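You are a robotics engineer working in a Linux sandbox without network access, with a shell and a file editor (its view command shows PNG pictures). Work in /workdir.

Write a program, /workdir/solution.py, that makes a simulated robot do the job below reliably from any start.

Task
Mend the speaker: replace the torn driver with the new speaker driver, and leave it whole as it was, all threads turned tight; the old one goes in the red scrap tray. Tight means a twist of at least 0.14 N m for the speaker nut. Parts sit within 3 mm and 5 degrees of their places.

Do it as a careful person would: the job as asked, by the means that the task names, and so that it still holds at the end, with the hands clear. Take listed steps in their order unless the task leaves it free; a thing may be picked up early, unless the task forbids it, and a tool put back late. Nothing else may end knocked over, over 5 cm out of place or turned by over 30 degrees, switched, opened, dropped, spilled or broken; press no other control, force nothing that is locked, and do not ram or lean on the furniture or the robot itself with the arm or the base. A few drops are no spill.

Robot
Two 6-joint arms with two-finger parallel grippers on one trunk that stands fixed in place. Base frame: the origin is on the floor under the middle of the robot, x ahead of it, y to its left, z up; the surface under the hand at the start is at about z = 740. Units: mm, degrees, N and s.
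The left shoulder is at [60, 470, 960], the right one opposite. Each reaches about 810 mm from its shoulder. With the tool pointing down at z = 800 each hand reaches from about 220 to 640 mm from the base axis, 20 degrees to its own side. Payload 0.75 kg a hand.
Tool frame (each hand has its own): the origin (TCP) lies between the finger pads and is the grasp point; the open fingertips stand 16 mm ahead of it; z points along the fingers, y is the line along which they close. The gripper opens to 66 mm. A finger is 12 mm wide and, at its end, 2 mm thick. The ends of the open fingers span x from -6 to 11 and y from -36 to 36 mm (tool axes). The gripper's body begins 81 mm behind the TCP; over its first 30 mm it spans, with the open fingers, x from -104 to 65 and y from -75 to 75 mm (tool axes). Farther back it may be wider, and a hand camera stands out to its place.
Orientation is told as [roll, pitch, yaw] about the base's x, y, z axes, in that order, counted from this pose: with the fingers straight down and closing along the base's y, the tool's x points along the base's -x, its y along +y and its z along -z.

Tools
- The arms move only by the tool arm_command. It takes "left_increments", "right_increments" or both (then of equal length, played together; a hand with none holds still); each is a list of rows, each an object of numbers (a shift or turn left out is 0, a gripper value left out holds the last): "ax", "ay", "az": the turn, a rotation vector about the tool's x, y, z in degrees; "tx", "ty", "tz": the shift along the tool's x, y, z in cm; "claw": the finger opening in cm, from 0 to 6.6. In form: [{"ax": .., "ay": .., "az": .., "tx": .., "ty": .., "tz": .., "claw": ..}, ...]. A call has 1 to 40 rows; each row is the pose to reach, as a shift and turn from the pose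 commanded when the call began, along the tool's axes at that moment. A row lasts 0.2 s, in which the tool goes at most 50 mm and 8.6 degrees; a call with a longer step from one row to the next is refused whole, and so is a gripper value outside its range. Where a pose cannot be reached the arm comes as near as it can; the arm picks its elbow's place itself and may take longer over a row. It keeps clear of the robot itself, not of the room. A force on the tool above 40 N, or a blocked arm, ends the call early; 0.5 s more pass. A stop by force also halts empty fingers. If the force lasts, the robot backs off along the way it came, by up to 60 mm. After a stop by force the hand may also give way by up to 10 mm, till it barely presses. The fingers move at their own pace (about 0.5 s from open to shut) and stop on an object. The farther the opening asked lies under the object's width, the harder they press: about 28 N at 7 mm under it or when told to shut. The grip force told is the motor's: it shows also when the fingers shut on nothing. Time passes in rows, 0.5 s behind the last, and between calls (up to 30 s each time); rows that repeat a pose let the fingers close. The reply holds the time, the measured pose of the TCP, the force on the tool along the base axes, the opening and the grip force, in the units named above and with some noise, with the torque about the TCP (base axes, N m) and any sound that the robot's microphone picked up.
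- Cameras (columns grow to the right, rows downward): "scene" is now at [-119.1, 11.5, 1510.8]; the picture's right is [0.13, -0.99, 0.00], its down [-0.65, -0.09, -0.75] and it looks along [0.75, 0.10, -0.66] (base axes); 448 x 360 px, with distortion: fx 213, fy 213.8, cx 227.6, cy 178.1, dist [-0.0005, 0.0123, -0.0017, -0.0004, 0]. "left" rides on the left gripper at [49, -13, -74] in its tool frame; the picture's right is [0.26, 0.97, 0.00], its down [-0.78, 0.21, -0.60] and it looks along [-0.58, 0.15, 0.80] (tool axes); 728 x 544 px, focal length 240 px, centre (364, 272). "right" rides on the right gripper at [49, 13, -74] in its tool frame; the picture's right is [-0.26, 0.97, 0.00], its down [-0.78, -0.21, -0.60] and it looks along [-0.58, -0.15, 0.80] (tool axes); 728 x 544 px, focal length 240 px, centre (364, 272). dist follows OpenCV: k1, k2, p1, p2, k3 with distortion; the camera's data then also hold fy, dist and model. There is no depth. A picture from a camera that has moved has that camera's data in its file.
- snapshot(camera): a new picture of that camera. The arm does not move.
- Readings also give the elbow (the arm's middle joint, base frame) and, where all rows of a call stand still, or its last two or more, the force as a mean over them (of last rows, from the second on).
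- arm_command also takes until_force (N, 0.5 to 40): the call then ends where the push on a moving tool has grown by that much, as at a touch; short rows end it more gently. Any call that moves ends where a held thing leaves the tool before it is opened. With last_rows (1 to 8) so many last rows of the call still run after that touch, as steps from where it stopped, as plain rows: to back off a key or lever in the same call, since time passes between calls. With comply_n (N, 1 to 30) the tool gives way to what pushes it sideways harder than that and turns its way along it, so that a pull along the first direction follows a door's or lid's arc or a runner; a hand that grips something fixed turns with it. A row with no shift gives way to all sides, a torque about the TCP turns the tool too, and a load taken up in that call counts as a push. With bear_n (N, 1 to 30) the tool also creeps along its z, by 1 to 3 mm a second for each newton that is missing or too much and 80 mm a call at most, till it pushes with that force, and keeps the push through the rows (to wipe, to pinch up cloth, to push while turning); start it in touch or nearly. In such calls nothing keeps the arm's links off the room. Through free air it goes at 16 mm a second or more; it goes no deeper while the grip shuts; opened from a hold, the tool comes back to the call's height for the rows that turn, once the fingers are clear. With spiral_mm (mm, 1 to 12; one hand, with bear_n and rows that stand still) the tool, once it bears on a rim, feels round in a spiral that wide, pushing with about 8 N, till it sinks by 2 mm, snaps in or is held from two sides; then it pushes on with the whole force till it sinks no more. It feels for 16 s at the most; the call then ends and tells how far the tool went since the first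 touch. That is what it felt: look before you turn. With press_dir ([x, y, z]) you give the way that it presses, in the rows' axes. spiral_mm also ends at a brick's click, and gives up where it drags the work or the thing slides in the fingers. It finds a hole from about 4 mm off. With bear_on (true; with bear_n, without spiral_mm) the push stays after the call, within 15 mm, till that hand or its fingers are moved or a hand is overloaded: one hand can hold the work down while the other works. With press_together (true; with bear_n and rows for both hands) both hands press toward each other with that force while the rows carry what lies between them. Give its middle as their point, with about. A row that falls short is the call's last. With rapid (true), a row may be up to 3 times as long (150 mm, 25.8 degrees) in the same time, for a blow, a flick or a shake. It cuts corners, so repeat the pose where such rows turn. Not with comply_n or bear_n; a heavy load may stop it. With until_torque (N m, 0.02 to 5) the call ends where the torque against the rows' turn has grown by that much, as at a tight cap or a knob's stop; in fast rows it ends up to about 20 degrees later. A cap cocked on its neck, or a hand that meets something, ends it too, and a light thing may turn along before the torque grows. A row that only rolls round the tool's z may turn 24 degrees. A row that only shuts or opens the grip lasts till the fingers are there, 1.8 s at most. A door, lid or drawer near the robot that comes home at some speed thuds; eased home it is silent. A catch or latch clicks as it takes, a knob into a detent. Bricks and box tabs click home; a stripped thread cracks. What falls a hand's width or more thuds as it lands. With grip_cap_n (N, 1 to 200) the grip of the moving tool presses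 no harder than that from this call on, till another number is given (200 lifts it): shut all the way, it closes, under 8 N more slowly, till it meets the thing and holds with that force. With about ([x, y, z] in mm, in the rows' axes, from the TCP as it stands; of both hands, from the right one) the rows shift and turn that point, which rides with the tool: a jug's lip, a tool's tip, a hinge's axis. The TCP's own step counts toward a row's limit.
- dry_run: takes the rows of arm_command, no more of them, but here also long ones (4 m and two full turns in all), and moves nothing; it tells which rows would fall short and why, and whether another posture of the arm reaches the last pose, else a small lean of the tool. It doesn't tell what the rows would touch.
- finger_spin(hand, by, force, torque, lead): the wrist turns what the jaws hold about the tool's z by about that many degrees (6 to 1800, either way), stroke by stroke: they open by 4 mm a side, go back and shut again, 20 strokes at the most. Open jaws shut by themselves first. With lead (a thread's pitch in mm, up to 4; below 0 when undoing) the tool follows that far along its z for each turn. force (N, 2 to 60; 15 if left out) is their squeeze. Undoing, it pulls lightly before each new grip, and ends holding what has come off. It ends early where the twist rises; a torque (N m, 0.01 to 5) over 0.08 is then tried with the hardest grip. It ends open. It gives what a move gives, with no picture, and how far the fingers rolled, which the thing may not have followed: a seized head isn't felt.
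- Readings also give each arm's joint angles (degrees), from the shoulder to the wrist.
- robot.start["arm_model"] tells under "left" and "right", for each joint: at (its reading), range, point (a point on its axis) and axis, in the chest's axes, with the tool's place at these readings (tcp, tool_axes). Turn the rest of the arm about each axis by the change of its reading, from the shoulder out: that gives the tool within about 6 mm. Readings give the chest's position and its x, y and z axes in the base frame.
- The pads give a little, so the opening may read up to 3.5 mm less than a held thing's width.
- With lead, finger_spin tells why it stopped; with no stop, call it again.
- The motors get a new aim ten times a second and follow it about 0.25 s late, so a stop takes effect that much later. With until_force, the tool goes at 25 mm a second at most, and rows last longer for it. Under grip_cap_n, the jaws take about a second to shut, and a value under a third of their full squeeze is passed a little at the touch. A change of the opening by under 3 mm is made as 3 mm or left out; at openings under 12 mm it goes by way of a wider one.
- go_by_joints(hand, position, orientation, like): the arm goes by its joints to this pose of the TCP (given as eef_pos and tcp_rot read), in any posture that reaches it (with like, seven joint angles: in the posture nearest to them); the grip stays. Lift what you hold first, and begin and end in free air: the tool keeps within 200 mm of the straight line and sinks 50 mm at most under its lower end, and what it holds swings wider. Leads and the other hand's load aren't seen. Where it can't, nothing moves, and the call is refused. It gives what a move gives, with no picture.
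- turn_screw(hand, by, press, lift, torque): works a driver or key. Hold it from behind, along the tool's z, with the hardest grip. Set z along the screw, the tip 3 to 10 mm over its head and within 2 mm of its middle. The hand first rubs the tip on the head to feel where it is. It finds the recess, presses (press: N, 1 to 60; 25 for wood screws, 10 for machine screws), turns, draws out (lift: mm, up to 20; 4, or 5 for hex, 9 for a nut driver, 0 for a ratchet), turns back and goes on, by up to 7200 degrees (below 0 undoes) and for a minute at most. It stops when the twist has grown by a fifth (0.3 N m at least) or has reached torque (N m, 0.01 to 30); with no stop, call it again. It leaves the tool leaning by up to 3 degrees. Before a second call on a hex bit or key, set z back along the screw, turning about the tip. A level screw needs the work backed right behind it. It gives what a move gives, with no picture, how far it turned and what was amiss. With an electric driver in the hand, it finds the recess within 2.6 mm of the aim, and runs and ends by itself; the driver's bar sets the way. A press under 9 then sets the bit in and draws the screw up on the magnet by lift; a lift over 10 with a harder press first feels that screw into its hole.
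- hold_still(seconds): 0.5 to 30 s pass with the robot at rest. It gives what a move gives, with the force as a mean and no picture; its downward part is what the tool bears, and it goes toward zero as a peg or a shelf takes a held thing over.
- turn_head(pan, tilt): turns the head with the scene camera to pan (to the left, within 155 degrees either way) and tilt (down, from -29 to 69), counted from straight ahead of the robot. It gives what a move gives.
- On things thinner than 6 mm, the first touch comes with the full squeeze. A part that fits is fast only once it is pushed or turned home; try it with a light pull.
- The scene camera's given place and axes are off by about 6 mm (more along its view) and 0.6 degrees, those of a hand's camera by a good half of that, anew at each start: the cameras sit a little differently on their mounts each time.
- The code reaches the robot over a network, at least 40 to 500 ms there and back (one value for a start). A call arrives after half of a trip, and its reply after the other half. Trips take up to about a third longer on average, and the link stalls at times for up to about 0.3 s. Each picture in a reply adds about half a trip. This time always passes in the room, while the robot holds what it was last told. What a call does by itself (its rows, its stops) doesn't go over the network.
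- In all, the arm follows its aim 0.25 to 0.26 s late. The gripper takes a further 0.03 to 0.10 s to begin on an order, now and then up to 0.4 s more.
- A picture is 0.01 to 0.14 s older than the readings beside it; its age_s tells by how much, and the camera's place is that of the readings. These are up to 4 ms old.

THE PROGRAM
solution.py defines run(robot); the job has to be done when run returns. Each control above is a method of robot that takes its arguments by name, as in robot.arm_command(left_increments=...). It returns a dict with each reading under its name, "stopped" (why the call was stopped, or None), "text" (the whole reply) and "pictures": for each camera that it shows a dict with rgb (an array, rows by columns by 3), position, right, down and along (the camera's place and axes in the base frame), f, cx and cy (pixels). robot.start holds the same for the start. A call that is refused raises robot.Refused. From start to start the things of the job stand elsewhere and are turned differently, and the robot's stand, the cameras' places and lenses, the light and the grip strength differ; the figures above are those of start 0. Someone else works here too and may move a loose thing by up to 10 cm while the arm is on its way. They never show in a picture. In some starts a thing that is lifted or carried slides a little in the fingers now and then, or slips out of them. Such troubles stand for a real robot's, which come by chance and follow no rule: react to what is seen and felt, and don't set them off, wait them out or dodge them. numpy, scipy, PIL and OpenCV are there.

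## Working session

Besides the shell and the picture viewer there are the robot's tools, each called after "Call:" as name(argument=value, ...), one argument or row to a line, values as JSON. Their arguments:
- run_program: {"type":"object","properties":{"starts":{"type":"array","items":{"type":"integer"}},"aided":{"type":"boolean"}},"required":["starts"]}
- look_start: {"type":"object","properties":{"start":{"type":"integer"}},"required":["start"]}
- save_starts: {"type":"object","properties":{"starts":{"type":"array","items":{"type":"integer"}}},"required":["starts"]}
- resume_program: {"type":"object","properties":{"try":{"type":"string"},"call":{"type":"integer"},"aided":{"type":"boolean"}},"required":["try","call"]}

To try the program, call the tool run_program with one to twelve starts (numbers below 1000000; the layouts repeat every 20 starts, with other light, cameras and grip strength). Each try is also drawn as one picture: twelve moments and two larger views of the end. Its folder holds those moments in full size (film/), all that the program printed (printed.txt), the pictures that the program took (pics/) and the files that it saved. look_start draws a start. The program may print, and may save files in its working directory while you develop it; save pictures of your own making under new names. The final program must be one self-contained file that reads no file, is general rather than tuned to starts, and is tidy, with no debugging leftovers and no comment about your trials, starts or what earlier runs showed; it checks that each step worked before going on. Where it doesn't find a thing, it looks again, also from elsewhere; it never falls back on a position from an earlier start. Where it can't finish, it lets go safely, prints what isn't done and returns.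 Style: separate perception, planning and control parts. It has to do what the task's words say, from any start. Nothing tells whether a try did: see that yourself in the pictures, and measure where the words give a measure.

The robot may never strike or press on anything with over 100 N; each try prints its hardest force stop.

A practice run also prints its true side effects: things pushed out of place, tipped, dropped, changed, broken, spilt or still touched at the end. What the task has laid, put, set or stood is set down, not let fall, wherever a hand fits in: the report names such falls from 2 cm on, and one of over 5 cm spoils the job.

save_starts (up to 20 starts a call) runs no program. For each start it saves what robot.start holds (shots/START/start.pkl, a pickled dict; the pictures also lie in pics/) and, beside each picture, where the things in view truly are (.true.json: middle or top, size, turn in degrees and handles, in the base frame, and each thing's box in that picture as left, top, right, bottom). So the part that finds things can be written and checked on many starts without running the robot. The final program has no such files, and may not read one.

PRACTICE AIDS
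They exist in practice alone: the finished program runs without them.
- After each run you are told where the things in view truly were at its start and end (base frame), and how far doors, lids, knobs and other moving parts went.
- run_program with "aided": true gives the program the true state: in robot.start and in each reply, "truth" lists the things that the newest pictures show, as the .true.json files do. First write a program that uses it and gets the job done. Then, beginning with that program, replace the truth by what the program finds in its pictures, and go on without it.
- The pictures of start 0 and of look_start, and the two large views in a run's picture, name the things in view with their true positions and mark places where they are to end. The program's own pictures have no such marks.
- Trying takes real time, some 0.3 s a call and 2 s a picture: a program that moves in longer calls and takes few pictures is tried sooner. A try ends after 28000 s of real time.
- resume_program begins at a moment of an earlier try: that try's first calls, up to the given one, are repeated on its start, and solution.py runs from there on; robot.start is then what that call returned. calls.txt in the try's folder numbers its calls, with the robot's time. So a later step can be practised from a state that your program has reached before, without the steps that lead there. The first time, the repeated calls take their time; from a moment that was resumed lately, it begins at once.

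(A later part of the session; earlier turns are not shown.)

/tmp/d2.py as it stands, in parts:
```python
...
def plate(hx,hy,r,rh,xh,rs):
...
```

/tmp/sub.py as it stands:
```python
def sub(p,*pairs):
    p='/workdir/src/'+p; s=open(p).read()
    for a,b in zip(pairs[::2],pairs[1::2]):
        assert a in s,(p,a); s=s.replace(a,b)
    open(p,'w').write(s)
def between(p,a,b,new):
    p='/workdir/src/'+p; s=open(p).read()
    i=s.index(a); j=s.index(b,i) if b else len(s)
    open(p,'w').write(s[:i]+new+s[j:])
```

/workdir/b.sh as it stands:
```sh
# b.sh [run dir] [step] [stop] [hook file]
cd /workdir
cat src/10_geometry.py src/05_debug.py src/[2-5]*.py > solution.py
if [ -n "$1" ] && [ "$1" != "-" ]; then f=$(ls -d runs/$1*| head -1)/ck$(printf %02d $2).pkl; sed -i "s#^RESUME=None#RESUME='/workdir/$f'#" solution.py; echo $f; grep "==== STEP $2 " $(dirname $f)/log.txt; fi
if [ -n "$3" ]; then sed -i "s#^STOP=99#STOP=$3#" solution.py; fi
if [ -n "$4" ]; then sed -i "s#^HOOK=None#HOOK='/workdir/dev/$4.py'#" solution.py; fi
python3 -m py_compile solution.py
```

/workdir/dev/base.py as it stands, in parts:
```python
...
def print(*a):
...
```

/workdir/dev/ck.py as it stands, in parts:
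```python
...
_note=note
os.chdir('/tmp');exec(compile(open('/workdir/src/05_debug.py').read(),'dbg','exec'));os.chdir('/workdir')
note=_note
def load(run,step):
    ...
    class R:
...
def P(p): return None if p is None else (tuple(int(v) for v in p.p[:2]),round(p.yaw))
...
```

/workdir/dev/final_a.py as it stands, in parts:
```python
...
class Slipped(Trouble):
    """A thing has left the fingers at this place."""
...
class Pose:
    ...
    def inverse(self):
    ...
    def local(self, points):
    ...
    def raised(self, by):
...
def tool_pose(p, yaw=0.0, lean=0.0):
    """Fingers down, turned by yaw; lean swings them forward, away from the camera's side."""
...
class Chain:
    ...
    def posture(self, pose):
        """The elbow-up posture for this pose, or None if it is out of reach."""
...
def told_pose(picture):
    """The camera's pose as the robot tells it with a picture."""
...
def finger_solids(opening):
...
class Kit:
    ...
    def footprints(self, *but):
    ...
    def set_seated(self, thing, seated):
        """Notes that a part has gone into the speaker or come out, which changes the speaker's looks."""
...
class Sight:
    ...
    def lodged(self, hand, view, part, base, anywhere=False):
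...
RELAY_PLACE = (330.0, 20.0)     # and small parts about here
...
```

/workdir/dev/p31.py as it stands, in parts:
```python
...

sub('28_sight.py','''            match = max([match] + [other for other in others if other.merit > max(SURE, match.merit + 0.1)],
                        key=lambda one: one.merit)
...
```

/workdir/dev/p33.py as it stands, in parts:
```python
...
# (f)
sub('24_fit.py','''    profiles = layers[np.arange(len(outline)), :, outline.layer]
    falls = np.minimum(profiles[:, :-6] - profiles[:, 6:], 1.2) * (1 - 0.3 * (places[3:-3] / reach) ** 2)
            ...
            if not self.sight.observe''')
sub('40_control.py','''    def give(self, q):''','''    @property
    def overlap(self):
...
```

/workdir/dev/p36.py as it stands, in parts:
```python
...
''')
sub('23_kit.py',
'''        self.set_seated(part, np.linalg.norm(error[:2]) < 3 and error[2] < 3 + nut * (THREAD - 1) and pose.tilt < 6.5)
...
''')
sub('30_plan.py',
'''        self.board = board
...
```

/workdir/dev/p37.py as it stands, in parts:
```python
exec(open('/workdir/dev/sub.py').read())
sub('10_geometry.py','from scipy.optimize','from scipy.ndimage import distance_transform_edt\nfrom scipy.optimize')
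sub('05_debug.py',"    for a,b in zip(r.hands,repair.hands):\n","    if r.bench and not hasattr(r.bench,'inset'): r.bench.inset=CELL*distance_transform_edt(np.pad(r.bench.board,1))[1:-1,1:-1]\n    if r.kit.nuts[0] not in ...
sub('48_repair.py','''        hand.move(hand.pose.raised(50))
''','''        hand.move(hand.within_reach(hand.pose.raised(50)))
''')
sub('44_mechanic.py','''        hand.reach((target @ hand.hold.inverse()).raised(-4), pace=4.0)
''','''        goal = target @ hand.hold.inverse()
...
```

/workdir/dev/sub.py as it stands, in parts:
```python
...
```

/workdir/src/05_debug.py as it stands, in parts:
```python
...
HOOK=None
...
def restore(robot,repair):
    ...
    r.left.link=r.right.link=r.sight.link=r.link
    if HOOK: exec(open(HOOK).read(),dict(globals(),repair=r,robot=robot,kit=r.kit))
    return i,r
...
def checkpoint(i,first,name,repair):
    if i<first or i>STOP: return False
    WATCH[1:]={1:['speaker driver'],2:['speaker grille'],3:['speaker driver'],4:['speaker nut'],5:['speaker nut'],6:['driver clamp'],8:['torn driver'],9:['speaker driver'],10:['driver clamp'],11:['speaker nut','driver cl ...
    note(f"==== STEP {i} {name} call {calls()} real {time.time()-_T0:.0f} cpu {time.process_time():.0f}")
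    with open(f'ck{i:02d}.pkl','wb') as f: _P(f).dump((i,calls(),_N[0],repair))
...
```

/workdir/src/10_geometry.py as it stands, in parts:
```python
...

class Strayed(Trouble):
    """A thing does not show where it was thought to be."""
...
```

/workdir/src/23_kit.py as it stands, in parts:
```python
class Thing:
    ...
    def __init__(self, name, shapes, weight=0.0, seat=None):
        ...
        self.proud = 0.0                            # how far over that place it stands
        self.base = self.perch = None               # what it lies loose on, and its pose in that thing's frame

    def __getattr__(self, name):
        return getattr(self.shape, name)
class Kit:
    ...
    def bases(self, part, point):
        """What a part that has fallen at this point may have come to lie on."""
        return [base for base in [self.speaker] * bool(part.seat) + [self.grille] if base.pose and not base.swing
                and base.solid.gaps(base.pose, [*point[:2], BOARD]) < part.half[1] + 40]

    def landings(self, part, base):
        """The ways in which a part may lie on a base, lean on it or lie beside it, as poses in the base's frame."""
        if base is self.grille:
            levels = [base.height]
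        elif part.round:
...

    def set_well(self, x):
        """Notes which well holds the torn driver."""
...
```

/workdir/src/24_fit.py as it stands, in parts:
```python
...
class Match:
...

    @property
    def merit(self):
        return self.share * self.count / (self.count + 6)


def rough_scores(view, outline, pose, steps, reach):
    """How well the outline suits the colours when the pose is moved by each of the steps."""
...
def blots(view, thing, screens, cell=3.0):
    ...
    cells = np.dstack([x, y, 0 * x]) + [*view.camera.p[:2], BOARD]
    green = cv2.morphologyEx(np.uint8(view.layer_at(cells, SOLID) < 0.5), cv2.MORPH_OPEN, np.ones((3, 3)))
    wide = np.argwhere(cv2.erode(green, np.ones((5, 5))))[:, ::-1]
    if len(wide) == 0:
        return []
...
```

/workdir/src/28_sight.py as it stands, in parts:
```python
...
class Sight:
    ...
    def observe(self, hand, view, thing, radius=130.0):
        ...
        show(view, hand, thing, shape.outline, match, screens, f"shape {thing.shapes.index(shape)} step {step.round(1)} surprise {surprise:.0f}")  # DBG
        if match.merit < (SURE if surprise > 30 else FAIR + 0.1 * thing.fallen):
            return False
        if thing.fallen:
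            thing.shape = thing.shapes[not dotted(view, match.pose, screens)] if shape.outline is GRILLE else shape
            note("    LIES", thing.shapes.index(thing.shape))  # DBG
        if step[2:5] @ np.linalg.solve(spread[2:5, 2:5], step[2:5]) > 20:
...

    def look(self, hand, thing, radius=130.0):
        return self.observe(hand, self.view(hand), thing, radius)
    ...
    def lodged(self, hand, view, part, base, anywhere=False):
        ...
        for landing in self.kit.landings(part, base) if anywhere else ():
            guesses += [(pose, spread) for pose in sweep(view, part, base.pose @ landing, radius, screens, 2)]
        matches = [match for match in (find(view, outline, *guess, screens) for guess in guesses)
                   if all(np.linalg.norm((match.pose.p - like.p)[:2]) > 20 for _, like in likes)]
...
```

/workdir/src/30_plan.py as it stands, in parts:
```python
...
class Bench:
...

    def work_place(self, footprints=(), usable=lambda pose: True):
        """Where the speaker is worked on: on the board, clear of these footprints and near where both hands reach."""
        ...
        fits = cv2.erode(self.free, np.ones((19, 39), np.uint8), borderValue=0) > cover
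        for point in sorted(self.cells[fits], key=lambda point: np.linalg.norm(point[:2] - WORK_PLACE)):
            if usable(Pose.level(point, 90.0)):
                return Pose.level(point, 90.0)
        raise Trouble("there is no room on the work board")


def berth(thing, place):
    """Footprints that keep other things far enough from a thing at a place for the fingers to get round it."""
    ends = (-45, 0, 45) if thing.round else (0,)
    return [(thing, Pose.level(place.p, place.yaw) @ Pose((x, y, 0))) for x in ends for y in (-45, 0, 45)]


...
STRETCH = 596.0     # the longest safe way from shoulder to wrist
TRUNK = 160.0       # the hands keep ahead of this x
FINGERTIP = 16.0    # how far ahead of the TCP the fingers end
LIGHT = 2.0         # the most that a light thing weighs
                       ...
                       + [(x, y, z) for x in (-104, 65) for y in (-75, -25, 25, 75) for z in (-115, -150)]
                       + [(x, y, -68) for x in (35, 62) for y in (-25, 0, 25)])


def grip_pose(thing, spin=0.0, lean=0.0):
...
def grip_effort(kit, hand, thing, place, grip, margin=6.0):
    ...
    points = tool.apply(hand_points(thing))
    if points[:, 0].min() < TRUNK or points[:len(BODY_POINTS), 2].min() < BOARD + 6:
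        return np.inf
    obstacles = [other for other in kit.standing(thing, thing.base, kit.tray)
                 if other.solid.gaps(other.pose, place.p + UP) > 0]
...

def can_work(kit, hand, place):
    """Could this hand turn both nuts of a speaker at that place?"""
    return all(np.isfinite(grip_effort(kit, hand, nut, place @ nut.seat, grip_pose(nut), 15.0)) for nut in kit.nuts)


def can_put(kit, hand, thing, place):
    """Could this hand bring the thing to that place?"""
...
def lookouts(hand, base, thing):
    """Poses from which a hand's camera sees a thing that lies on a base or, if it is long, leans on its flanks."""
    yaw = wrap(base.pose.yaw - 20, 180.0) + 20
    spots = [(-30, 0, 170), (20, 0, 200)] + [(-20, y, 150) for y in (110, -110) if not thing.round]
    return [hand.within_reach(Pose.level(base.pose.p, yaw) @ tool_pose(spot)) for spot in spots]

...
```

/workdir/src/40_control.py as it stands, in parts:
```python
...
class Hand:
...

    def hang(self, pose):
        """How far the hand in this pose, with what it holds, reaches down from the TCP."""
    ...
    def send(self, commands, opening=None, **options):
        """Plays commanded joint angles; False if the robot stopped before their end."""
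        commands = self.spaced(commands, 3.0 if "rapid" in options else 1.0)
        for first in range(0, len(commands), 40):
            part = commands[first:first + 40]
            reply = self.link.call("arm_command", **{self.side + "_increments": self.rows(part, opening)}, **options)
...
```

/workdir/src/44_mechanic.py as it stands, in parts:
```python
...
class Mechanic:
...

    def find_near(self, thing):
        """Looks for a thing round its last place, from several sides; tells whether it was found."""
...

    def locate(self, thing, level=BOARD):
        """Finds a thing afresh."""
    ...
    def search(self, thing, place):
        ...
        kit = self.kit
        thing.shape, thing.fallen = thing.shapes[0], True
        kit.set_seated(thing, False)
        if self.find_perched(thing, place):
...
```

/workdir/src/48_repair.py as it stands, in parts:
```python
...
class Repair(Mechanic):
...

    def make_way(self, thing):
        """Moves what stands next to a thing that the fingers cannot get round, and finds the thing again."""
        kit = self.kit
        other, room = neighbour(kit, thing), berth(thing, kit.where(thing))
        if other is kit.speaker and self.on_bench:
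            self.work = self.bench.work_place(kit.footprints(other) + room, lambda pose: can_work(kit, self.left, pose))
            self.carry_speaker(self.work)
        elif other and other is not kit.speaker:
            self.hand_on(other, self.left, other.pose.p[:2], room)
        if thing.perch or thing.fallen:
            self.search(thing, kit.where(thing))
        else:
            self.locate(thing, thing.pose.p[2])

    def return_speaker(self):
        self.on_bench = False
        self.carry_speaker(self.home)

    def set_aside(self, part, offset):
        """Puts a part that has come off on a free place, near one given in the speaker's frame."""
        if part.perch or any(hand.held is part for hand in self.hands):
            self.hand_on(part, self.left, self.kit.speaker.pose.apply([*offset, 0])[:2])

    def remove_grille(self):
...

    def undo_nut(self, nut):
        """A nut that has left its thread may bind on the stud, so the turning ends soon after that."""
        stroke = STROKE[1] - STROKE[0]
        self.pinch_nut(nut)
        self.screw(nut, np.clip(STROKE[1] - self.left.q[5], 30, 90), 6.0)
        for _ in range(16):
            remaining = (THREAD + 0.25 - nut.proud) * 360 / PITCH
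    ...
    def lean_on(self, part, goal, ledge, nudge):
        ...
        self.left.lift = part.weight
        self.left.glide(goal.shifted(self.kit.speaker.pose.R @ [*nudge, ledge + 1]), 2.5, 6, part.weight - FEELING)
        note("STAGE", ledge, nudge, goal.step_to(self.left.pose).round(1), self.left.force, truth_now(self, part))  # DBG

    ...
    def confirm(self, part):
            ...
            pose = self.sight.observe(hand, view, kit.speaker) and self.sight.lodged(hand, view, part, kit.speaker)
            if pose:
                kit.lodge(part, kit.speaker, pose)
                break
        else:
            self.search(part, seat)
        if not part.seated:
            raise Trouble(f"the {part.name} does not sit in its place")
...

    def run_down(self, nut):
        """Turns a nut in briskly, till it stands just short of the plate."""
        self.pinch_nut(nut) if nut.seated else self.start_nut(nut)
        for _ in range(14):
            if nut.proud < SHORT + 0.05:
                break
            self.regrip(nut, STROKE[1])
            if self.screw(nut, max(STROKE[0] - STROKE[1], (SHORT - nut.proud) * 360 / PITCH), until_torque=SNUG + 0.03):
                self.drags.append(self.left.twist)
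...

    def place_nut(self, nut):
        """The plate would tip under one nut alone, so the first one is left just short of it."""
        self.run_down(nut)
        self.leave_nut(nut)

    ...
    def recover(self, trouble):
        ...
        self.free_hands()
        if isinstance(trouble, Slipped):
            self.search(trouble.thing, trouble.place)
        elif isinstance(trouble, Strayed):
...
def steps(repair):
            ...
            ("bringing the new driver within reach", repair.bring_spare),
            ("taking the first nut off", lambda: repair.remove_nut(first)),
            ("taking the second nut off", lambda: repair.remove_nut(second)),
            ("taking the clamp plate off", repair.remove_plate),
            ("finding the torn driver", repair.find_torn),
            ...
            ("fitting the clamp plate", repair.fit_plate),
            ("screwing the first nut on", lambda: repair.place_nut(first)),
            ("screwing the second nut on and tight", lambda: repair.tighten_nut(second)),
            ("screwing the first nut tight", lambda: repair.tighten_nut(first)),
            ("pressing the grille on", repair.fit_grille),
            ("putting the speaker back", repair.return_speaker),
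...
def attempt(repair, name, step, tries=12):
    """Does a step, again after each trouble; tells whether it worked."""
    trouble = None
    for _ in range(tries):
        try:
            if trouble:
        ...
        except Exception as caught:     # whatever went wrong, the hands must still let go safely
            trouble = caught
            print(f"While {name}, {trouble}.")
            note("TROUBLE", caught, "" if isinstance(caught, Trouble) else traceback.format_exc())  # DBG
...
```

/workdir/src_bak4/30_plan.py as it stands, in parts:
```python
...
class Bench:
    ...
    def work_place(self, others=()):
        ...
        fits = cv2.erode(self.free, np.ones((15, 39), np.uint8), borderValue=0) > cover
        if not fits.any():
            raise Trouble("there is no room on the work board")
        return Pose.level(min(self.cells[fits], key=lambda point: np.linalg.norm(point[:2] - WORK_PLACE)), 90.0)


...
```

View /workdir/pics/a.png

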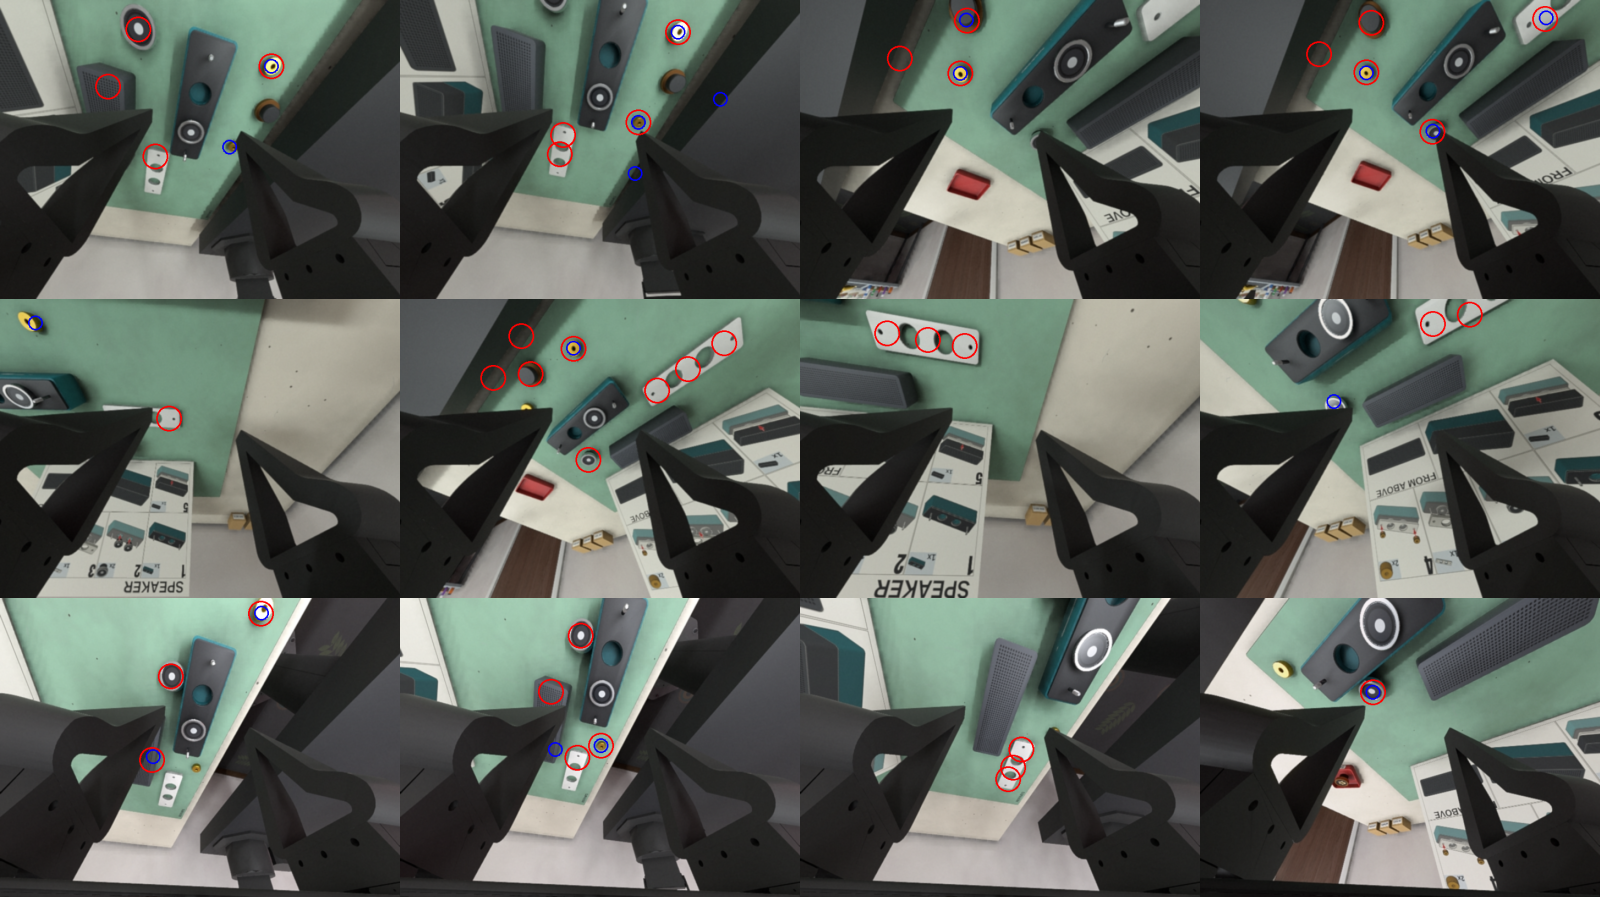

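```bash
cd /workdir; sed -n 20,50p src/10_geometry.py; cat > /tmp/e.py <<'EOF'
exec(open('/workdir/dev/sub.py').read())
sub('24_fit.py','''    green = cv2.morphologyEx(np.uint8(view.layer_at(cells, SOLID) < 0.5), cv2.MORPH_OPEN, np.ones((3, 3)))
    wide = np.argwhere(cv2.erode(green, np.ones((5, 5))))[:, ::-1]
''','''    green = cv2.morphologyEx(np.uint8(view.layer_at(cells, SOLID) < 0.5), cv2.MORPH_OPEN, np.ones((3, 3)))
    wide = np.argwhere(cv2.erode(green & (view.layer_at(cells, BRIGHT) > 6.5), np.ones((5, 5))))[:, ::-1]
''')
sub('10_geometry.py','''class Strayed(Trouble):''','''class Lost(Trouble):
    """A thing was not found; it was last known to be at this place, if at any."""

    def __init__(self, thing, place):
        super().__init__(f"the {thing.name} was not found")
        self.thing, self.place = thing, place


class Strayed(Trouble):''')
sub('23_kit.py','''        self.base = self.perch = None               # what it lies loose on, and its pose in that thing's frame
''','''        self.base = self.perch = None               # what it lies loose on, and its pose in that thing's frame
        self.leads = []                             # where something unknown has shown while it was missing
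''',
'''        return [base for base in [self.speaker] * bool(part.seat) + [self.grille] if base.pose and not base.swing
                and base.solid.gaps(base.pose, [*point[:2], BOARD]) < part.half[1] + 40]''',
'''        return [base for base in [self.speaker] * bool(part.seat) + [self.grille] + [self.plate] * part.round
                if base.pose and not base.swing and base.solid.gaps(base.pose, [*point[:2], BOARD]) < part.half[1] + 40]''',
'''        if base is self.grille:
            levels''','''        if base is not self.speaker:
            levels''',
'''    def set_well(self, x):''','''    def best_lead(self, thing):
        """Where something unknown has shown most often since this was last asked; None if nowhere."""
        leads, thing.leads = np.array(thing.leads), []
        groups = [leads[np.linalg.norm(leads - lead, axis=1) < 22] for lead in leads]
        return Pose(max(groups, key=len).mean(axis=0)) if groups else None

    def set_well(self, x):''')
sub('28_sight.py','''        if match.merit < (SURE if surprise > 30 else FAIR + 0.1 * thing.fallen):
            return False
''','''        if match.merit < (SURE if surprise > 30 else FAIR + 0.1 * thing.fallen):
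            self.note_leads(hand, view, thing)
            return False
        thing.leads = []
''','''    def look(self, hand, thing, radius=130.0):''','''    def note_leads(self, hand, view, thing):
        """Notes where a missing small part may lie, in whatever way."""
        if thing.shapes[0].round:
            leads = [point for point in blots(view, thing, self.in_sight(hand, view, thing))
                     if all(solid.gaps(pose, point + UP) > thing.width / 5 for solid, pose in self.kit.screens(thing))]
            note("    LEADS", [p[:2].round().tolist() for p in leads])  # DBG
            thing.leads += leads

    def look(self, hand, thing, radius=130.0):''',
'''            guesses += [(pose, spread) for pose in sweep(view, part, base.pose @ landing, radius, screens, 2)]
''','''            for pose in sweep(view, part, base.pose @ landing, radius, screens, 2):
                guesses += [(pose, spread)] + [(pose, [5, 5, 4, 13, 13, 0])] * part.round
''')
sub('30_plan.py','''TRUNK = 160.0       # the hands keep ahead of this x
''','''TRUNK = (140, 880)  # how far forward and how high the robot's trunk reaches
''',
'''                       + [(x, y, -68) for x in (35, 62) for y in (-25, 0, 25)])
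''','''                       + [(x, y, -68) for x in (35, 62) for y in (-25, 0, 25)])
HOUSING = np.array(list(product((-30, 30), (-67, 67), (-60, -150))))     # the robot keeps this well off its trunk
''',
'''    if points[:, 0].min() < TRUNK or points[:len(BODY_POINTS), 2].min() < BOARD + 6:
        return np.inf
''','''    if ((points[:, ::2] < TRUNK).all(axis=1).any() or tool.apply(HOUSING)[:, 0].min() < TRUNK[0] + 29 + margin
            or points[:len(BODY_POINTS), 2].min() < BOARD + 6):
        return np.inf
''',
'''    spots = [(-30, 0, 170), (20, 0, 200)] + [(-20, y, 150) for y in (110, -110) if not thing.round]
''','''    spots = [(-30, 0, 170), (20, 0, 200)] + [(-20, y, 150) for y in (110, -110)] * (base.height > thing.height)
''',
'''that lies on a base or, if it is long, leans on its flanks.''','''that lies on a base or leans on its flanks.''',
'''def can_work(kit, hand, place):
    """Could this hand turn both nuts of a speaker at that place?"""
    return all(np.isfinite(grip_effort(kit, hand, nut, place @ nut.seat, grip_pose(nut), 15.0)) for nut in kit.nuts)


''','',
'''    def work_place(self, footprints=(), usable=lambda pose: True):''','''    def work_place(self, footprints=()):''',
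'''        for point in sorted(self.cells[fits], key=lambda point: np.linalg.norm(point[:2] - WORK_PLACE)):
            if usable(Pose.level(point, 90.0)):
                return Pose.level(point, 90.0)
        raise Trouble("there is no room on the work board")
''','''        if not fits.any():
            raise Trouble("there is no room on the work board")
        return Pose.level(min(self.cells[fits], key=lambda point: np.linalg.norm(point[:2] - WORK_PLACE)), 90.0)
''')
between('44_mechanic.py','    def find_near(self','    def locate(self','''    def find_near(self, thing, radius=150.0):
        """Looks for a thing round its last place, from several sides; tells whether it was found."""
        hand, last = self.nearest(thing.pose.p), thing.pose
        for rise, spin in ((160, 0), (200, 90), (200, -90)):
            self.survey.place(thing, last, 30.0)
            if self.glance(hand, thing, rise, spin, radius):
                return True
            thing.fallen = True
        return False

    def follow_lead(self, thing):
        """Looks closely where something unknown has shown; tells whether the thing was found there."""
        lead = self.kit.best_lead(thing)
        if lead is None or self.bench is None or self.bench.crowds(lead.p):
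            return False
        self.survey.place(thing, lead, 30.0)
        if self.find_near(thing, 50.0):
            return True
        again = self.kit.best_lead(thing)
        if again and np.linalg.norm(again.p - lead.p) < 25 and neighbour(self.kit, thing):      # it may lean on that
            raise Hemmed(thing)
        return False

    def find_anywhere(self, thing, level):
        """Looks for a thing in the scene camera's pictures, then on a tour with the hands."""
        last = thing.pose
        if self.follow_lead(thing):
            return
        for pan, tilt in HEAD_TURNS if thing.width > 30 else ():
            for hand in self.hands:
                self.park(hand)
            self.link.call("turn_head", pan=pan, tilt=tilt)
            if self.sight.spot(self.sight.overview(), thing, level) and self.glance(self.nearest(thing.pose.p), thing):
                return
        for hand in self.hands:
            for x, y in TOUR[hand.side]:
                self.survey.place(thing, Pose.level((x, y, level), 90.0), 30.0)
                if self.glance(hand, thing, 200.0, radius=200.0):
                    return
            if self.follow_lead(thing):
                return
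        thing.pose = None
        raise Lost(thing, last)

''')
sub('44_mechanic.py','''        if pose:
            self.kit.lodge(thing, base, pose)
        return bool(pose)
''','''        if pose:
            self.kit.lodge(thing, base, pose)
        else:
            self.sight.note_leads(hand, view, thing)
        return bool(pose)
''','''        thing.shape, thing.fallen = thing.shapes[0], True
''','''        thing.shape, thing.fallen, thing.leads = thing.shapes[0], True, []
''')
between('48_repair.py','    def make_way(self','    def return_speaker','''    def make_way(self, thing):
        """Moves what stands next to a thing that the fingers cannot get round, and finds the thing again.

        If the speaker has to give way, the thing is then taken off the work place, for the speaker to come back.
        """
        kit, speaker = self.kit, self.kit.speaker
        other, room = neighbour(kit, thing), berth(thing, kit.where(thing))
        if other is speaker:
            place = self.bench.place(speaker, speaker.pose.p[:2], footprints=room, spacing=12.0,
                                     usable=lambda pose: can_put(kit, self.left, speaker, pose))
            if place is None:
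                raise Trouble("there is no room for the speaker to give way")
            self.carry_speaker(place)
        elif other:
            self.hand_on(other, self.left, other.pose.p[:2], room)
        if thing.perch or thing.fallen:
            self.search(thing, kit.where(thing))
        else:
            self.locate(thing, thing.pose.p[2])
        if self.on_bench and self.speaker_astray() and not thing.seated:
            self.hand_on(thing, self.left, kit.where(thing).p[:2], berth(speaker, self.work, 25))

''')
sub('30_plan.py','''def berth(thing, place):
    """Footprints that keep other things far enough from a thing at a place for the fingers to get round it."""
    ends = (-45, 0, 45) if thing.round else (0,)
    return [(thing, Pose.level(place.p, place.yaw) @ Pose((x, y, 0))) for x in ends for y in (-45, 0, 45)]
''','''def berth(thing, place, width=50.0):
    """Footprints that keep other things far enough from a thing at a place for the fingers to get round it."""
    shifts = np.linspace(-width, width, 7)
    return [(thing, Pose.level(place.p, place.yaw) @ Pose((x, y, 0)))
            for x in (shifts if thing.round else (0,)) for y in shifts]
''')
sub('48_repair.py','''        self.left.glide(goal.shifted(self.kit.speaker.pose.R @ [*nudge, ledge + 1]), 2.5, 6, part.weight - FEELING)
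''','''        push = FEELING * max(1.0, 1.3 / self.left.softness)
        self.left.glide(goal.shifted(self.kit.speaker.pose.R @ [*nudge, ledge + 1]), 2.5, 6, part.weight - push)
''',
'''    def undo_nut(self, nut):
        """A nut that has left its thread may bind on the stud, so the turning ends soon after that."""
        stroke = STROKE[1] - STROKE[0]
        self.pinch_nut(nut)
        self.screw(nut, np.clip(STROKE[1] - self.left.q[5], 30, 90), 6.0)
''','''    def crack_nut(self, nut):
        """Grips a nut and turns it out a little, slowly."""
        self.pinch_nut(nut)
        self.screw(nut, np.clip(STROKE[1] - self.left.q[5], 30, 90), 6.0)

    def loosen_nut(self, nut):
        """Half way out, a nut keeps the plate from tipping off its stud while the other nut is undone."""
        self.crack_nut(nut)
        for _ in range(int(np.ceil((THREAD / 2 - nut.proud) / PITCH * 360 / (STROKE[1] - STROKE[0])))):
            self.regrip(nut, STROKE[0])
            self.screw(nut, STROKE[1] - STROKE[0])
        self.leave_nut(nut)

    def undo_nut(self, nut):
        """A nut that has left its thread may bind on the stud, so the turning ends soon after that."""
        stroke = STROKE[1] - STROKE[0]
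        self.crack_nut(nut)
''',
'''    def run_down(self, nut):
        """Turns a nut in briskly, till it stands just short of the plate."""
''','''    def run_down(self, nut, short=SHORT):
        """Turns a nut in briskly, till it stands this far short of the plate."""
''',
'''            if nut.proud < SHORT + 0.05:''','''            if nut.proud < short + 0.05:''',
'''(SHORT - nut.proud) * 360 / PITCH), until''','''(short - nut.proud) * 360 / PITCH), until''',
'''    def place_nut(self, nut):
        """The plate would tip under one nut alone, so the first one is left just short of it."""
        self.run_down(nut)
''','''    def place_nut(self, nut, short):
        """The plate would tip under one nut alone, so both are put on before either meets it."""
        self.run_down(nut, short)
''',
'''        if isinstance(trouble, Slipped):
''','''        if isinstance(trouble, (Slipped, Lost)) and trouble.place:
''',
'''            ("taking the first nut off", lambda: repair.remove_nut(first)),
            ("taking the second nut off", lambda: repair.remove_nut(second)),
''','''            ("loosening the first nut", lambda: repair.loosen_nut(first)),
            ("taking the second nut off", lambda: repair.remove_nut(second)),
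            ("taking the first nut off", lambda: repair.remove_nut(first)),
''',
'''            ("screwing the first nut on", lambda: repair.place_nut(first)),
            ("screwing the second nut on and tight", lambda: repair.tighten_nut(second)),
            ("screwing the first nut tight", lambda: repair.tighten_nut(first)),
''','''            ("starting the first nut", lambda: repair.place_nut(first, THREAD - 1.5)),
            ("screwing the second nut on", lambda: repair.place_nut(second, SHORT)),
            ("screwing the first nut tight", lambda: repair.tighten_nut(first)),
            ("screwing the second nut tight", lambda: repair.tighten_nut(second)),
''',
'''    trouble = None
    for _ in range(tries):
''','''    trouble = None
    while tries > 0:
''',
'''            trouble = caught
''','''            trouble, tries = caught, tries - (4 if isinstance(caught, Lost) else 1)
''')
sub('40_control.py','''    def hang(self, pose):''','''    @property
    def softness(self):
        """How far the hand gives way up or down to one newton."""
        return self.chain.forward(self.q)[1][2] @ self.give(self.q)

    def hang(self, pose):''')
sub('05_debug.py','''    WATCH[1:]={1:['speaker driver'],2:['speaker grille'],3:['speaker driver'],4:['speaker nut'],5:['speaker nut'],6:['driver clamp'],8:['torn driver'],9:['speaker driver'],10:['driver clamp'],11:['speaker nut','driver clamp'],12:['speaker nut','driver clamp'],13:['speaker nut','driver clamp'],14:['speaker grille'],15:['speaker grille'],16:['speaker grille']}.get(i,[])
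''','''    WATCH[1:]=[v for k,v in (('new driver','speaker driver'),('both hands','speaker driver'),('grille','speaker grille'),('speaker back','speaker grille'),('nut','speaker nut'),('nut','driver clamp'),('plate','driver clamp'),('torn','torn driver')) if k in name]
''',
'''    if HOOK: exec''','''    if int(RESUME.split('/')[3][:3])<48: i+=(i>5)+(i>13)
    if HOOK: exec''')
EOF
python3 /tmp/e.py; sh b.sh -; python3 dev/plancheck2.py 2>&1 | tail -30
```

```text
TOOL_DOWN = np.diag([-1.0, 1.0, -1.0])


class Trouble(Exception):
    """A step did not work."""


class Slipped(Trouble):
    """A thing has left the fingers at this place."""

    def __init__(self, thing, place):
        super().__init__(f"the {thing.name} slipped out of the fingers")
        self.thing, self.place = thing, place


class Strayed(Trouble):
    """A thing does not show where it was thought to be."""

    def __init__(self, thing):
        super().__init__(f"the {thing.name} was not where it had been")
        self.thing = thing


class Hemmed(Trouble):
    """No hand can take a thing from where it is to where it belongs."""

    def __init__(self, thing):
        super().__init__(f"the {thing.name} is out of reach")
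        self.thing = thing


034_start60 w(355,95)|new (448,-10)>(450,50) r25|spk l0|gri >(530,140) |nut >(290,-40) |nut >(310,250) |cla >(410,300) |r15|r33|l0|l0|l0|l0|l0 0.7
034_start81 w(355,95)|spk l0|gri >(460,250)X |nut >(280,20)X |nut >(290,230) |cla >(410,390) |r15|r33|l0|l0|l0|l0|l0 0.5
034_start82 w(355,95)|new (564,125)>(540,150) l15|spk l0|gri >(460,220) |nut >(450,50) |nut >(320,250) |cla >(380,340) |r15|r33|l0|l0|l0|l0|l0 0.8
034_start63 w(355,95)|new (313,161)>(260,160) l0|spk l0|gri >(470,90) |nut >(260,20) |nut >(270,220) |cla >(410,300) |r15|r33|l0|l0|l0|l0|l0 0.8
034_start84 w(355,95)|new (389,-66)>(260,-70) r0|spk l0|gri >(470,90) |nut >(260,20) |nut >(260,160) |cla >(410,300) |r15|r33|l0|l0|l0|l0|l0 0.8
034_start85 w(355,95)|new (331,99)>(260,100) l0|spk l0|gri >(470,90) |nut >(260,20) |nut >(260,170) |cla >(410,300) |r15|r33|l0|l0|l0|l0|l0 0.5
034_start66 w(355,95)|new (398,142)>(450,140) l0|spk l0|gri >(440,280) |nut >(260,20) |nut >(260,160) |cla >(340,300) |r15|r33|l0|l0|l0|l0|l0 0.8
034_start87 w(355,95)|spk r20|gri >(520,120) |nut >(300,-40) |nut >(300,250) |cla >(410,310) |r15|r33|l0|l0|l0|l0|l0 0.7
033_start48 w(355,95)|spk l0|gri >(470,170) |nut >(260,20) |nut >(260,160) |cla >(390,300) |r15|r33|l0|l0|l0|l0|l0 0.6
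034_start69 w(355,95)|spk l0|gri >(410,270)X |nut >(260,20) |nut >(260,160) |cla >(410,370)X |r15|r33|l0|l0|l0|l0|l0 0.7
034_start70 w(355,95)|new (393,-57)>(260,-60) r0|spk l0|gri >(460,220) |nut >(260,20) |nut >(260,160) |cla >(320,280)X |r15|r33|l0|l0|l0|l0|l0 0.9
033_start71 w(365,95)|spk l0|gri >(480,90) |nut >(330,-40) |nut >(350,250) |cla >(420,300) |r15|r33|l0|l0|l0|l0|l0 0.6
034_start92 w(355,95)|spk l0|gri >(470,90) |nut >(260,20) |nut >(260,160) |cla >(460,290) |r15|r33|l0|l0|l0|l0|l0 0.7
034_start93 w(355,95)|FAIL new driver|spk l0|gri >(470,90) |new (504,-107)>(310,-50) r0|nut >(280,20)X |nut >(270,160)X |cla >(410,290)X |r15|r33|l0|l0|l0|l0|l0 3.9
033_start74 w(355,95)|spk l0|gri >(460,250) |nut >(260,20) |nut >(260,160) |cla >(360,300) |r15|r33|l0|l0|l0|l0|l0 0.4
033_start75 w(355,95)|new (488,25)>(460,60) l15|spk l0|gri >(540,150) |nut >(330,-40) |nut >(320,250) |cla >(410,300) |r15|r33|l0|l0|l0|l0|l0 0.6
033_start76 w(355,95)|spk l0|gri >(470,90) |nut >(280,20)X |nut >(280,160)X |cla >(470,290) |r15|r33|l0|l0|l0|l0|l0 0.6
031_start37 w(355,95)|FAIL new driver|spk l0|gri >(470,90) |new (601,18)>(550,170) l42|nut >(310,-40) |nut >(290,230) |cla >(410,300) |r15|r33|l0|l0|l0|l0|l0 1.1
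033_start78 w(355,95)|new (470,-57)>(450,50) r25|spk l0|gri >(470,190) |nut >(260,20) |nut >(260,160) |cla >(390,310) |r15|r33|l0|l0|l0|l0|l0 0.7
031_start39 w(355,95)|new (534,-110)>(260,-70) r15|spk l0|gri >(470,90) |nut >(260,20) |nut >(270,160)X |cla >(410,300) |r15|r33|l0|l0|l0|l0|l0 2.8
```

```bash
cd /workdir; cat dev/plancheck2.py | head -40; cat > /tmp/e.py <<'EOF'
exec(open('/workdir/dev/sub.py').read())
sub('40_control.py','''        commands = self.spaced(commands, 3.0 if "rapid" in options else 1.0)
''','''        commands = self.spaced(commands, 3.0 if "rapid" in options else 1.0)
        maybe_drop(self, commands, opening, options)  # DBG
''')
s=open('/workdir/src/05_debug.py').read()
s+='''
DROPS=dict(rate=0.0,per_step=1,used=0,rng=np.random.default_rng(0),names=None,busy=False,near=1e9,kit=None)
def maybe_drop(hand,commands,opening,options):
    D=DROPS;t=hand.held
    if D['busy'] or not D['rate'] or t is None or t.seated or t.weight>2 or opening is not None or options or len(commands)<6 or D['used']>=D['per_step'] or hand.lift!=t.weight: return
    if D['names'] and t.name not in D['names']: return
    sp=D['kit'].speaker
    for k in range(1,len(commands)-2):
        at=hand.chain.pose(commands[k]+hand.offset)@hand.hold
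        fast=np.abs(commands[k]-commands[k-1]).max()>1.5
        if at.p[2]>BOARD+8 and (sp.pose is None or sp.solid.gaps(sp.pose,[*at.p[:2],BOARD+1])<D['near']) and D['rng'].random()<D['rate']*(1 if fast else 0.15):
            D['busy']=True;D['used']+=1
            try:
                hand.send(commands[:k]);hand.held=None;hand.lift=0.0
                hand.send(commands[k:k+2],t.width+14);hand.send([hand.q+hand.lag]*4)
            finally: D['busy']=False
            note('==== FORCED DROP',t.name,at.p.round(),'speaker frame',sp.pose and sp.pose.local(at.p).round(),'call',calls(),'real',round(time.time()-_T0))
            raise Slipped(t,hand.pose@hand.hold)
'''
s=s.replace('''    note(f"==== STEP {i}''','''    DROPS.update(used=0,kit=repair.kit)
    note(f"==== STEP {i}''')
open('/workdir/src/05_debug.py','w').write(s)
EOF
python3 /tmp/e.py; cat > dev/hdrv.py <<'EOF'
# forced drops of the drivers near the speaker, over and over
exec(open('/workdir/dev/drops.txt').read())
DROPS.update(kit=kit,rng=np.random.default_rng(SEED))
for name,count in PLAN:
    part=getattr(kit,name) if name!='nut' else kit.nuts[0]
    hand=repair.right if part is kit.torn else repair.left
    WATCH[1:]=[TNAME.get(part.name,part.name)]
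    rng=DROPS['rng'];ok=True
    for k in range(count):
        target=lambda: kit.tray.pose.raised(TRAY_FLOOR) if part is kit.torn else kit.speaker.pose@part.seat
        state=[0]
        def step():
            if state[0] and part.seated: return
            repair.fetch(hand,part,target(),part is not kit.torn)
            if state[0]: return
            side=rng.choice([-1,1]);y=side*rng.uniform(*YS)
            tg=kit.speaker.pose@Pose((part.seat.p[0]+rng.uniform(-4,4),y,STUD_TOP+14))
            tool=tg@hand.hold.inverse()
            if part.round:
                q=hand.chain.posture(tool_pose(tool.p,90 if hand is repair.left else 90));tool=Pose(tool.p,hand.pose.R);tool=tool.shifted(tg.p-(tool@hand.hold).p)
            way=kit.speaker.pose.R[:,1]*side*rng.choice([-1,1])
            repair.travel(hand,hand.within_reach(tool.shifted(-way*15)))
            hand.held=None;hand.lift=0.0;state[0]=1
            hand.reach(hand.within_reach(tool.shifted(way*15)),opening=part.width+14)
            hand.send([hand.q+hand.lag]*5)
            note('==== FORCED DROP',k,part.name,round(y),'call',calls(),'real',round(time.time()-_T0))
            raise Slipped(part,tg)
        ok=attempt(repair,'hook',step)
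        note('==== RESULT',k,ok,'real',round(time.time()-_T0))
        if not ok: break
    if not ok: break
    if part is kit.torn: attempt(repair,'hook',repair.scrap_torn)
EOF
echo "SEED=1;YS=(8,34);PLAN=[('torn',5),('spare',5)]" > dev/drops.txt; grep "==== STEP" runs/039_start143/log.txt; sh b.sh 039_start143 8 5 hdrv; ls runs | tr '\n' ' '
```

```text
exec(open('/workdir/dev/ck.py').read())
runs=sys.argv[1:] or '034_start60 034_start81 034_start82 034_start63 034_start84 034_start85 034_start66 034_start87 033_start48 034_start69 034_start70 033_start71 034_start92 034_start93 033_start74 033_start75 033_start76 031_start37 033_start78 031_start39'.split()
ims=[]
for run in runs:
    rep=load(run,1);kit=rep.kit;bench=rep.bench;L,Rr=H=rep.hands;work=bench.work_place();out=[f"{run} w{P(work)[0]}"];t0=time.time()
    def lean(c): return round(np.degrees(np.arccos(abs(c.grip.R[2,2]))))
    def C(h,th,tg,into=False):
        c=kit.where(th) and plan_carry(kit,h,th,tg,into);return f"{h.side[0]}{lean(c)}" if c else 'FAIL'
    blocked=work_footprints(kit,work)
    def hand_on(th,near,fp=()):
        try: h,pl=plan_handing(bench,H,th,L,near,fp)
        except TypeError: out.append('FAIL '+th.name);return
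        out.append(f"{th.name[:3]} {P(th.pose)[0] if th.pose else ''}>{P(pl)[0]}{'' if pl.yaw else 'X'} {'' if h.held else C(h,th,pl)}");th.pose=pl
    if touches(kit.spare,blocked) or not can_take(kit,L,kit.spare,kit.spare.pose): hand_on(kit.spare,kit.spare.pose.p[:2],blocked)
    out.append('spk '+(C(L,kit.speaker,work) if plan_carry(kit,L,kit.speaker,work) else C(Rr,kit.speaker,work)));kit.speaker.pose=work
    def aside(part,off,lean=0):
        kit.set_seated(part,False);L.held=part;L.hold=grip_pose(part,0,lean).inverse();hand_on(part,work.apply([*off,0])[:2]);L.held=None
    aside(kit.grille,(0,-110),-22)
    if not can_take(kit,L,kit.spare,kit.spare.pose): hand_on(kit.spare,kit.spare.pose.p[:2])
    aside(kit.nuts[0],(-70,88));aside(kit.nuts[1],(70,88));aside(kit.plate,(200,-60))
    im=plot(rep,sc=0.35);cv2.putText(im,run,(3,14),0,.45,(0,255,255),1);ims.append(im)
    for x in(-27.,27.): kit.set_well(x);out.append(C(Rr,kit.torn,kit.tray.pose.raised(4)))
    kit.set_seated(kit.torn,False)
    for part in(kit.spare,kit.plate,*kit.nuts,kit.grille):
        if part.pose and C(L,part,work@part.seat,True)=='FAIL': hand_on(part,RELAY_PLACE)
        out.append(C(L,part,work@part.seat,True));kit.set_seated(part,True)
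    print('|'.join(out).replace(', ',','),round(time.time()-t0,1))
grid(ims,4,'/workdir/pics/a.png')
==== STEP 0 finding the speaker and the new driver call 0 real 2 cpu 1
==== STEP 1 bringing the speaker within reach of both hands call 7 real 48 cpu 10
==== STEP 2 taking the grille off call 42 real 132 cpu 17
==== STEP 3 bringing the new driver within reach call 89 real 289 cpu 25
==== STEP 4 taking the first nut off call 89 real 289 cpu 25
==== STEP 5 taking the second nut off call 150 real 480 cpu 29
==== STEP 6 taking the clamp plate off call 209 real 688 cpu 33
==== STEP 7 finding the torn driver call 225 real 722 cpu 35
==== STEP 8 putting the torn driver in the scrap tray call 227 real 726 cpu 36
==== STEP 9 fitting the new driver call 253 real 780 cpu 40
==== STEP 10 fitting the clamp plate call 280 real 860 cpu 44
==== STEP 11 screwing the first nut on call 307 real 941 cpu 51
==== STEP 12 screwing the second nut on and tight call 362 real 1191 cpu 56
==== STEP 13 screwing the first nut tight call 497 real 1769 cpu 64
==== STEP 14 pressing the grille on call 581 real 2103 cpu 69
==== STEP 15 putting the speaker back call 619 real 2202 cpu 74
==== STEP 16 making sure that the grille is latched call 637 real 2262 cpu 78
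==== STEP 17 drawing the hands back call 637 real 2262 cpu 78
runs/039_start143/ck08.pkl
==== STEP 8 putting the torn driver in the scrap tray call 227 real 726 cpu 36
002_start1 003_start0 004_start0 005_start0 005_start1 005_start2 006_start1 006_start3 006_start4 006_start6 006_start9 007_start4 008_start13 008_start19 008_start4 009_start4 010_start12 011_start12 012_start12 013_start12 014_start12 015_start12 016_start12 017_start12 018_start12 019_start12 019_start4 020_start12 021_start12 022_start12 022_start4 022_start9 023_start12 024_start12 025_start12 025_start4 025_start9 026_start12 027_start12 028_start13 028_start5 029_start13 030_start24 030_start29 031_start20 031_start27 031_start37 031_start39 032_start41 032_start42 032_start47 032_start48 033_start29 033_start48 033_start60 033_start63 033_start66 033_start69 033_start70 033_start71 033_start74 033_start75 033_start76 033_start78 034_start60 034_start63 034_start66 034_start69 034_start70 034_start81 034_start82 034_start84 034_start85 034_start87 034_start92 034_start93 035_start93 036_start105 036_start107 036_start108 036_start110 036_start111 036_start113 036_start114 036_start115 036_start116 036_start117 036_start118 036_start119 037_start117 038_start120 038_start121 038_start122 038_start123 038_start124 038_start126 038_start129 038_start131 038_start132 038_start135 038_start138 038_start139 039_start140 039_start142 039_start143 039_start145 039_start147 039_start148 039_start150 039_start153 039_start154 039_start156 039_start157 039_start159 040_start143 041_start143 042_start143 043_start143 044_start143 045_start200 045_start201 045_start202 045_start203 045_start204 045_start205 045_start206 045_start207 045_start208 045_start209 045_start210 045_start211 046_start0 047_start0 
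```

```bash
cd /workdir; cat > /tmp/t3.py <<'EOF'
exec(open('/workdir/dev/ck.py').read())
from PIL import Image
def show(*a): print(a[-1],round(a[4].merit,2))
rep=load('039_start143',9);kit=rep.kit;L=rep.left
print([(t.name,P(t.pose)) for t in kit.things],L.softness)
# hemmed things
for th,pos,yaw in [(kit.plate,(355+53,95),90),(kit.plate,(355-53,95),90),(kit.spare,(355+49,63),0),(kit.spare,(355-49,120),0),(kit.nuts[0],(355+40,63),0),(kit.nuts[0],(218,102),0),(kit.nuts[0],(205,50),0),(kit.nuts[0],(190,50),0),(kit.spare,(218,67),0)]:
    old=th.pose;th.pose=Pose.level((*pos,BOARD),yaw);t0=time.time()
    c=plan_carry(kit,L,th,kit.speaker.pose@th.seat,True)
    h=plan_handing(rep.bench,rep.hands,th,L,RELAY_PLACE)
    other=neighbour(kit,th);room=berth(th,th.pose)
    pl=rep.bench.place(kit.speaker,kit.speaker.pose.p[:2],footprints=room,spacing=12.0,usable=lambda pose: can_put(kit,L,kit.speaker,pose))
    sp=kit.speaker.pose;back=None
    if pl:
        kit.speaker.pose=pl;back=plan_handing(rep.bench,rep.hands,th,L,th.pose.p[:2],berth(kit.speaker,rep.work,25))
        if back: th.pose=back[1];w=rep.bench.work_place(kit.footprints(kit.speaker))
        kit.speaker.pose=sp
    print(th.name,pos,'direct',bool(c),'hand',h and P(h[1]),'nb',other and other.name,'speaker to',P(pl),'then',back and (P(back[1]),P(w)),round(time.time()-t0,1));th.pose=old
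for k in (1,2):
  for pos in [(218,67),(225,150),(240,0),(210,200)]:
    th=kit.torn;kit.set_seated(th,False);th.shape=th.shapes[k];th.pose=Pose.level((*pos,BOARD),40);t0=time.time()
    s=plan_swing(rep.bench,rep.hands,th);h=plan_handing(rep.bench,rep.hands,th,rep.nearest(th.pose.p),th.pose.p[:2])
    print(k,pos,'swing',s and P(s[1]),'hand',h and P(h[1]),round(time.time()-t0,1))
kit.torn.leads=[np.array([300.,0,750]),np.array([305.,3,750]),np.array([400.,3,750])];print(P(kit.best_lead(kit.torn)),kit.best_lead(kit.torn))
f=sorted(glob.glob('/workdir/runs/039_start143/pics/*_left.png'))[40];d=json.load(open(f[:-4]+'.json'));d['rgb']=np.array(Image.open(f).convert('RGB'));print(f)
L.q=L.chain.posture(told_pose(d)@L.from_camera);m=rep.sight.mounts[L][0]
v=View(d,L.pose@m,board_colour(d['rgb']),[(s,m.inverse()) for s in finger_solids(66)])
kit.torn.pose=None;kit.torn.shape=kit.torn.shapes[0]
rep.sight.note_leads(L,v,kit.torn);t0=time.time();print(rep.sight.lodged(L,v,kit.torn,kit.speaker,True),time.time()-t0)
print(len(lookouts(L,kit.speaker,kit.torn)),len(lookouts(L,kit.plate,kit.torn)),len(lookouts(L,kit.grille,kit.plate)))
EOF
python3 /tmp/t3.py
```

```text
[('speaker', ((348, 91), 89)), ('grille', ((471, 80), 90)), ('clamp plate', ((420, 286), 90)), ('nut', ((239, 31), 90)), ('nut', ((259, 218), 90)), ('torn driver', ((387, -288), 68)), ('new driver', ((253, 156), 88)), ('scrap tray', ((385, -289), 68))] 0.8693549351116763
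clamp plate (408, 95) direct False hand None nb speaker speaker to ((330, -40), 0) then None 0.1
clamp plate (302, 95) direct False hand None nb speaker speaker to ((330, -40), 0) then (((380, 240), 0), ((355, 95), 90)) 0.1
new driver (404, 63) direct False hand ((310, -50), 90) nb speaker speaker to ((350, 250), 90) then (((310, -50), 90), ((355, 95), 90)) 0.3
new driver (306, 120) direct False hand ((310, -50), 90) nb speaker speaker to ((330, -30), 0) then (((250, 120), 90), ((355, 95), 90)) 0.4
nut (395, 63) direct False hand ((280, 20), 90) nb speaker speaker to ((290, 20), 90) then (((350, 230), 90), ((355, 95), 90)) 0.4
nut (218, 102) direct True hand ((280, 20), 90) nb new driver speaker to ((350, 90), 90) then (((240, 90), 90), ((355, 95), 90)) 0.2
nut (205, 50) direct True hand ((280, 20), 90) nb speaker speaker to ((350, 90), 90) then (((240, 50), 90), ((355, 95), 90)) 0.2
nut (190, 50) direct False hand ((280, 20), 90) nb speaker speaker to ((350, 90), 90) then (((250, 40), 90), ((355, 95), 90)) 0.7
new driver (218, 67) direct True hand ((310, -50), 90) nb nut speaker to ((350, 90), 90) then (((250, 100), 90), ((355, 95), 90)) 0.2
1 (218, 67) swing None hand None 0.0
1 (225, 150) swing None hand None 0.0
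1 (240, 0) swing None hand ((320, 240), -90) 0.4
1 (210, 200) swing None hand None 0.0
2 (218, 67) swing None hand None 0.1
2 (225, 150) swing None hand ((320, 230), 90) 0.1
2 (240, 0) swing None hand ((320, 230), 90) 2.6
2 (210, 200) swing None hand ((240, 280), 90) 0.1
((302, 1), 0) None
/workdir/runs/039_start143/pics/336_left.png
    LEADS []
part on speaker [0. 0. 0. 0. 0. 0.] 0.0
None 0.0612339973449707
4 2 4
```

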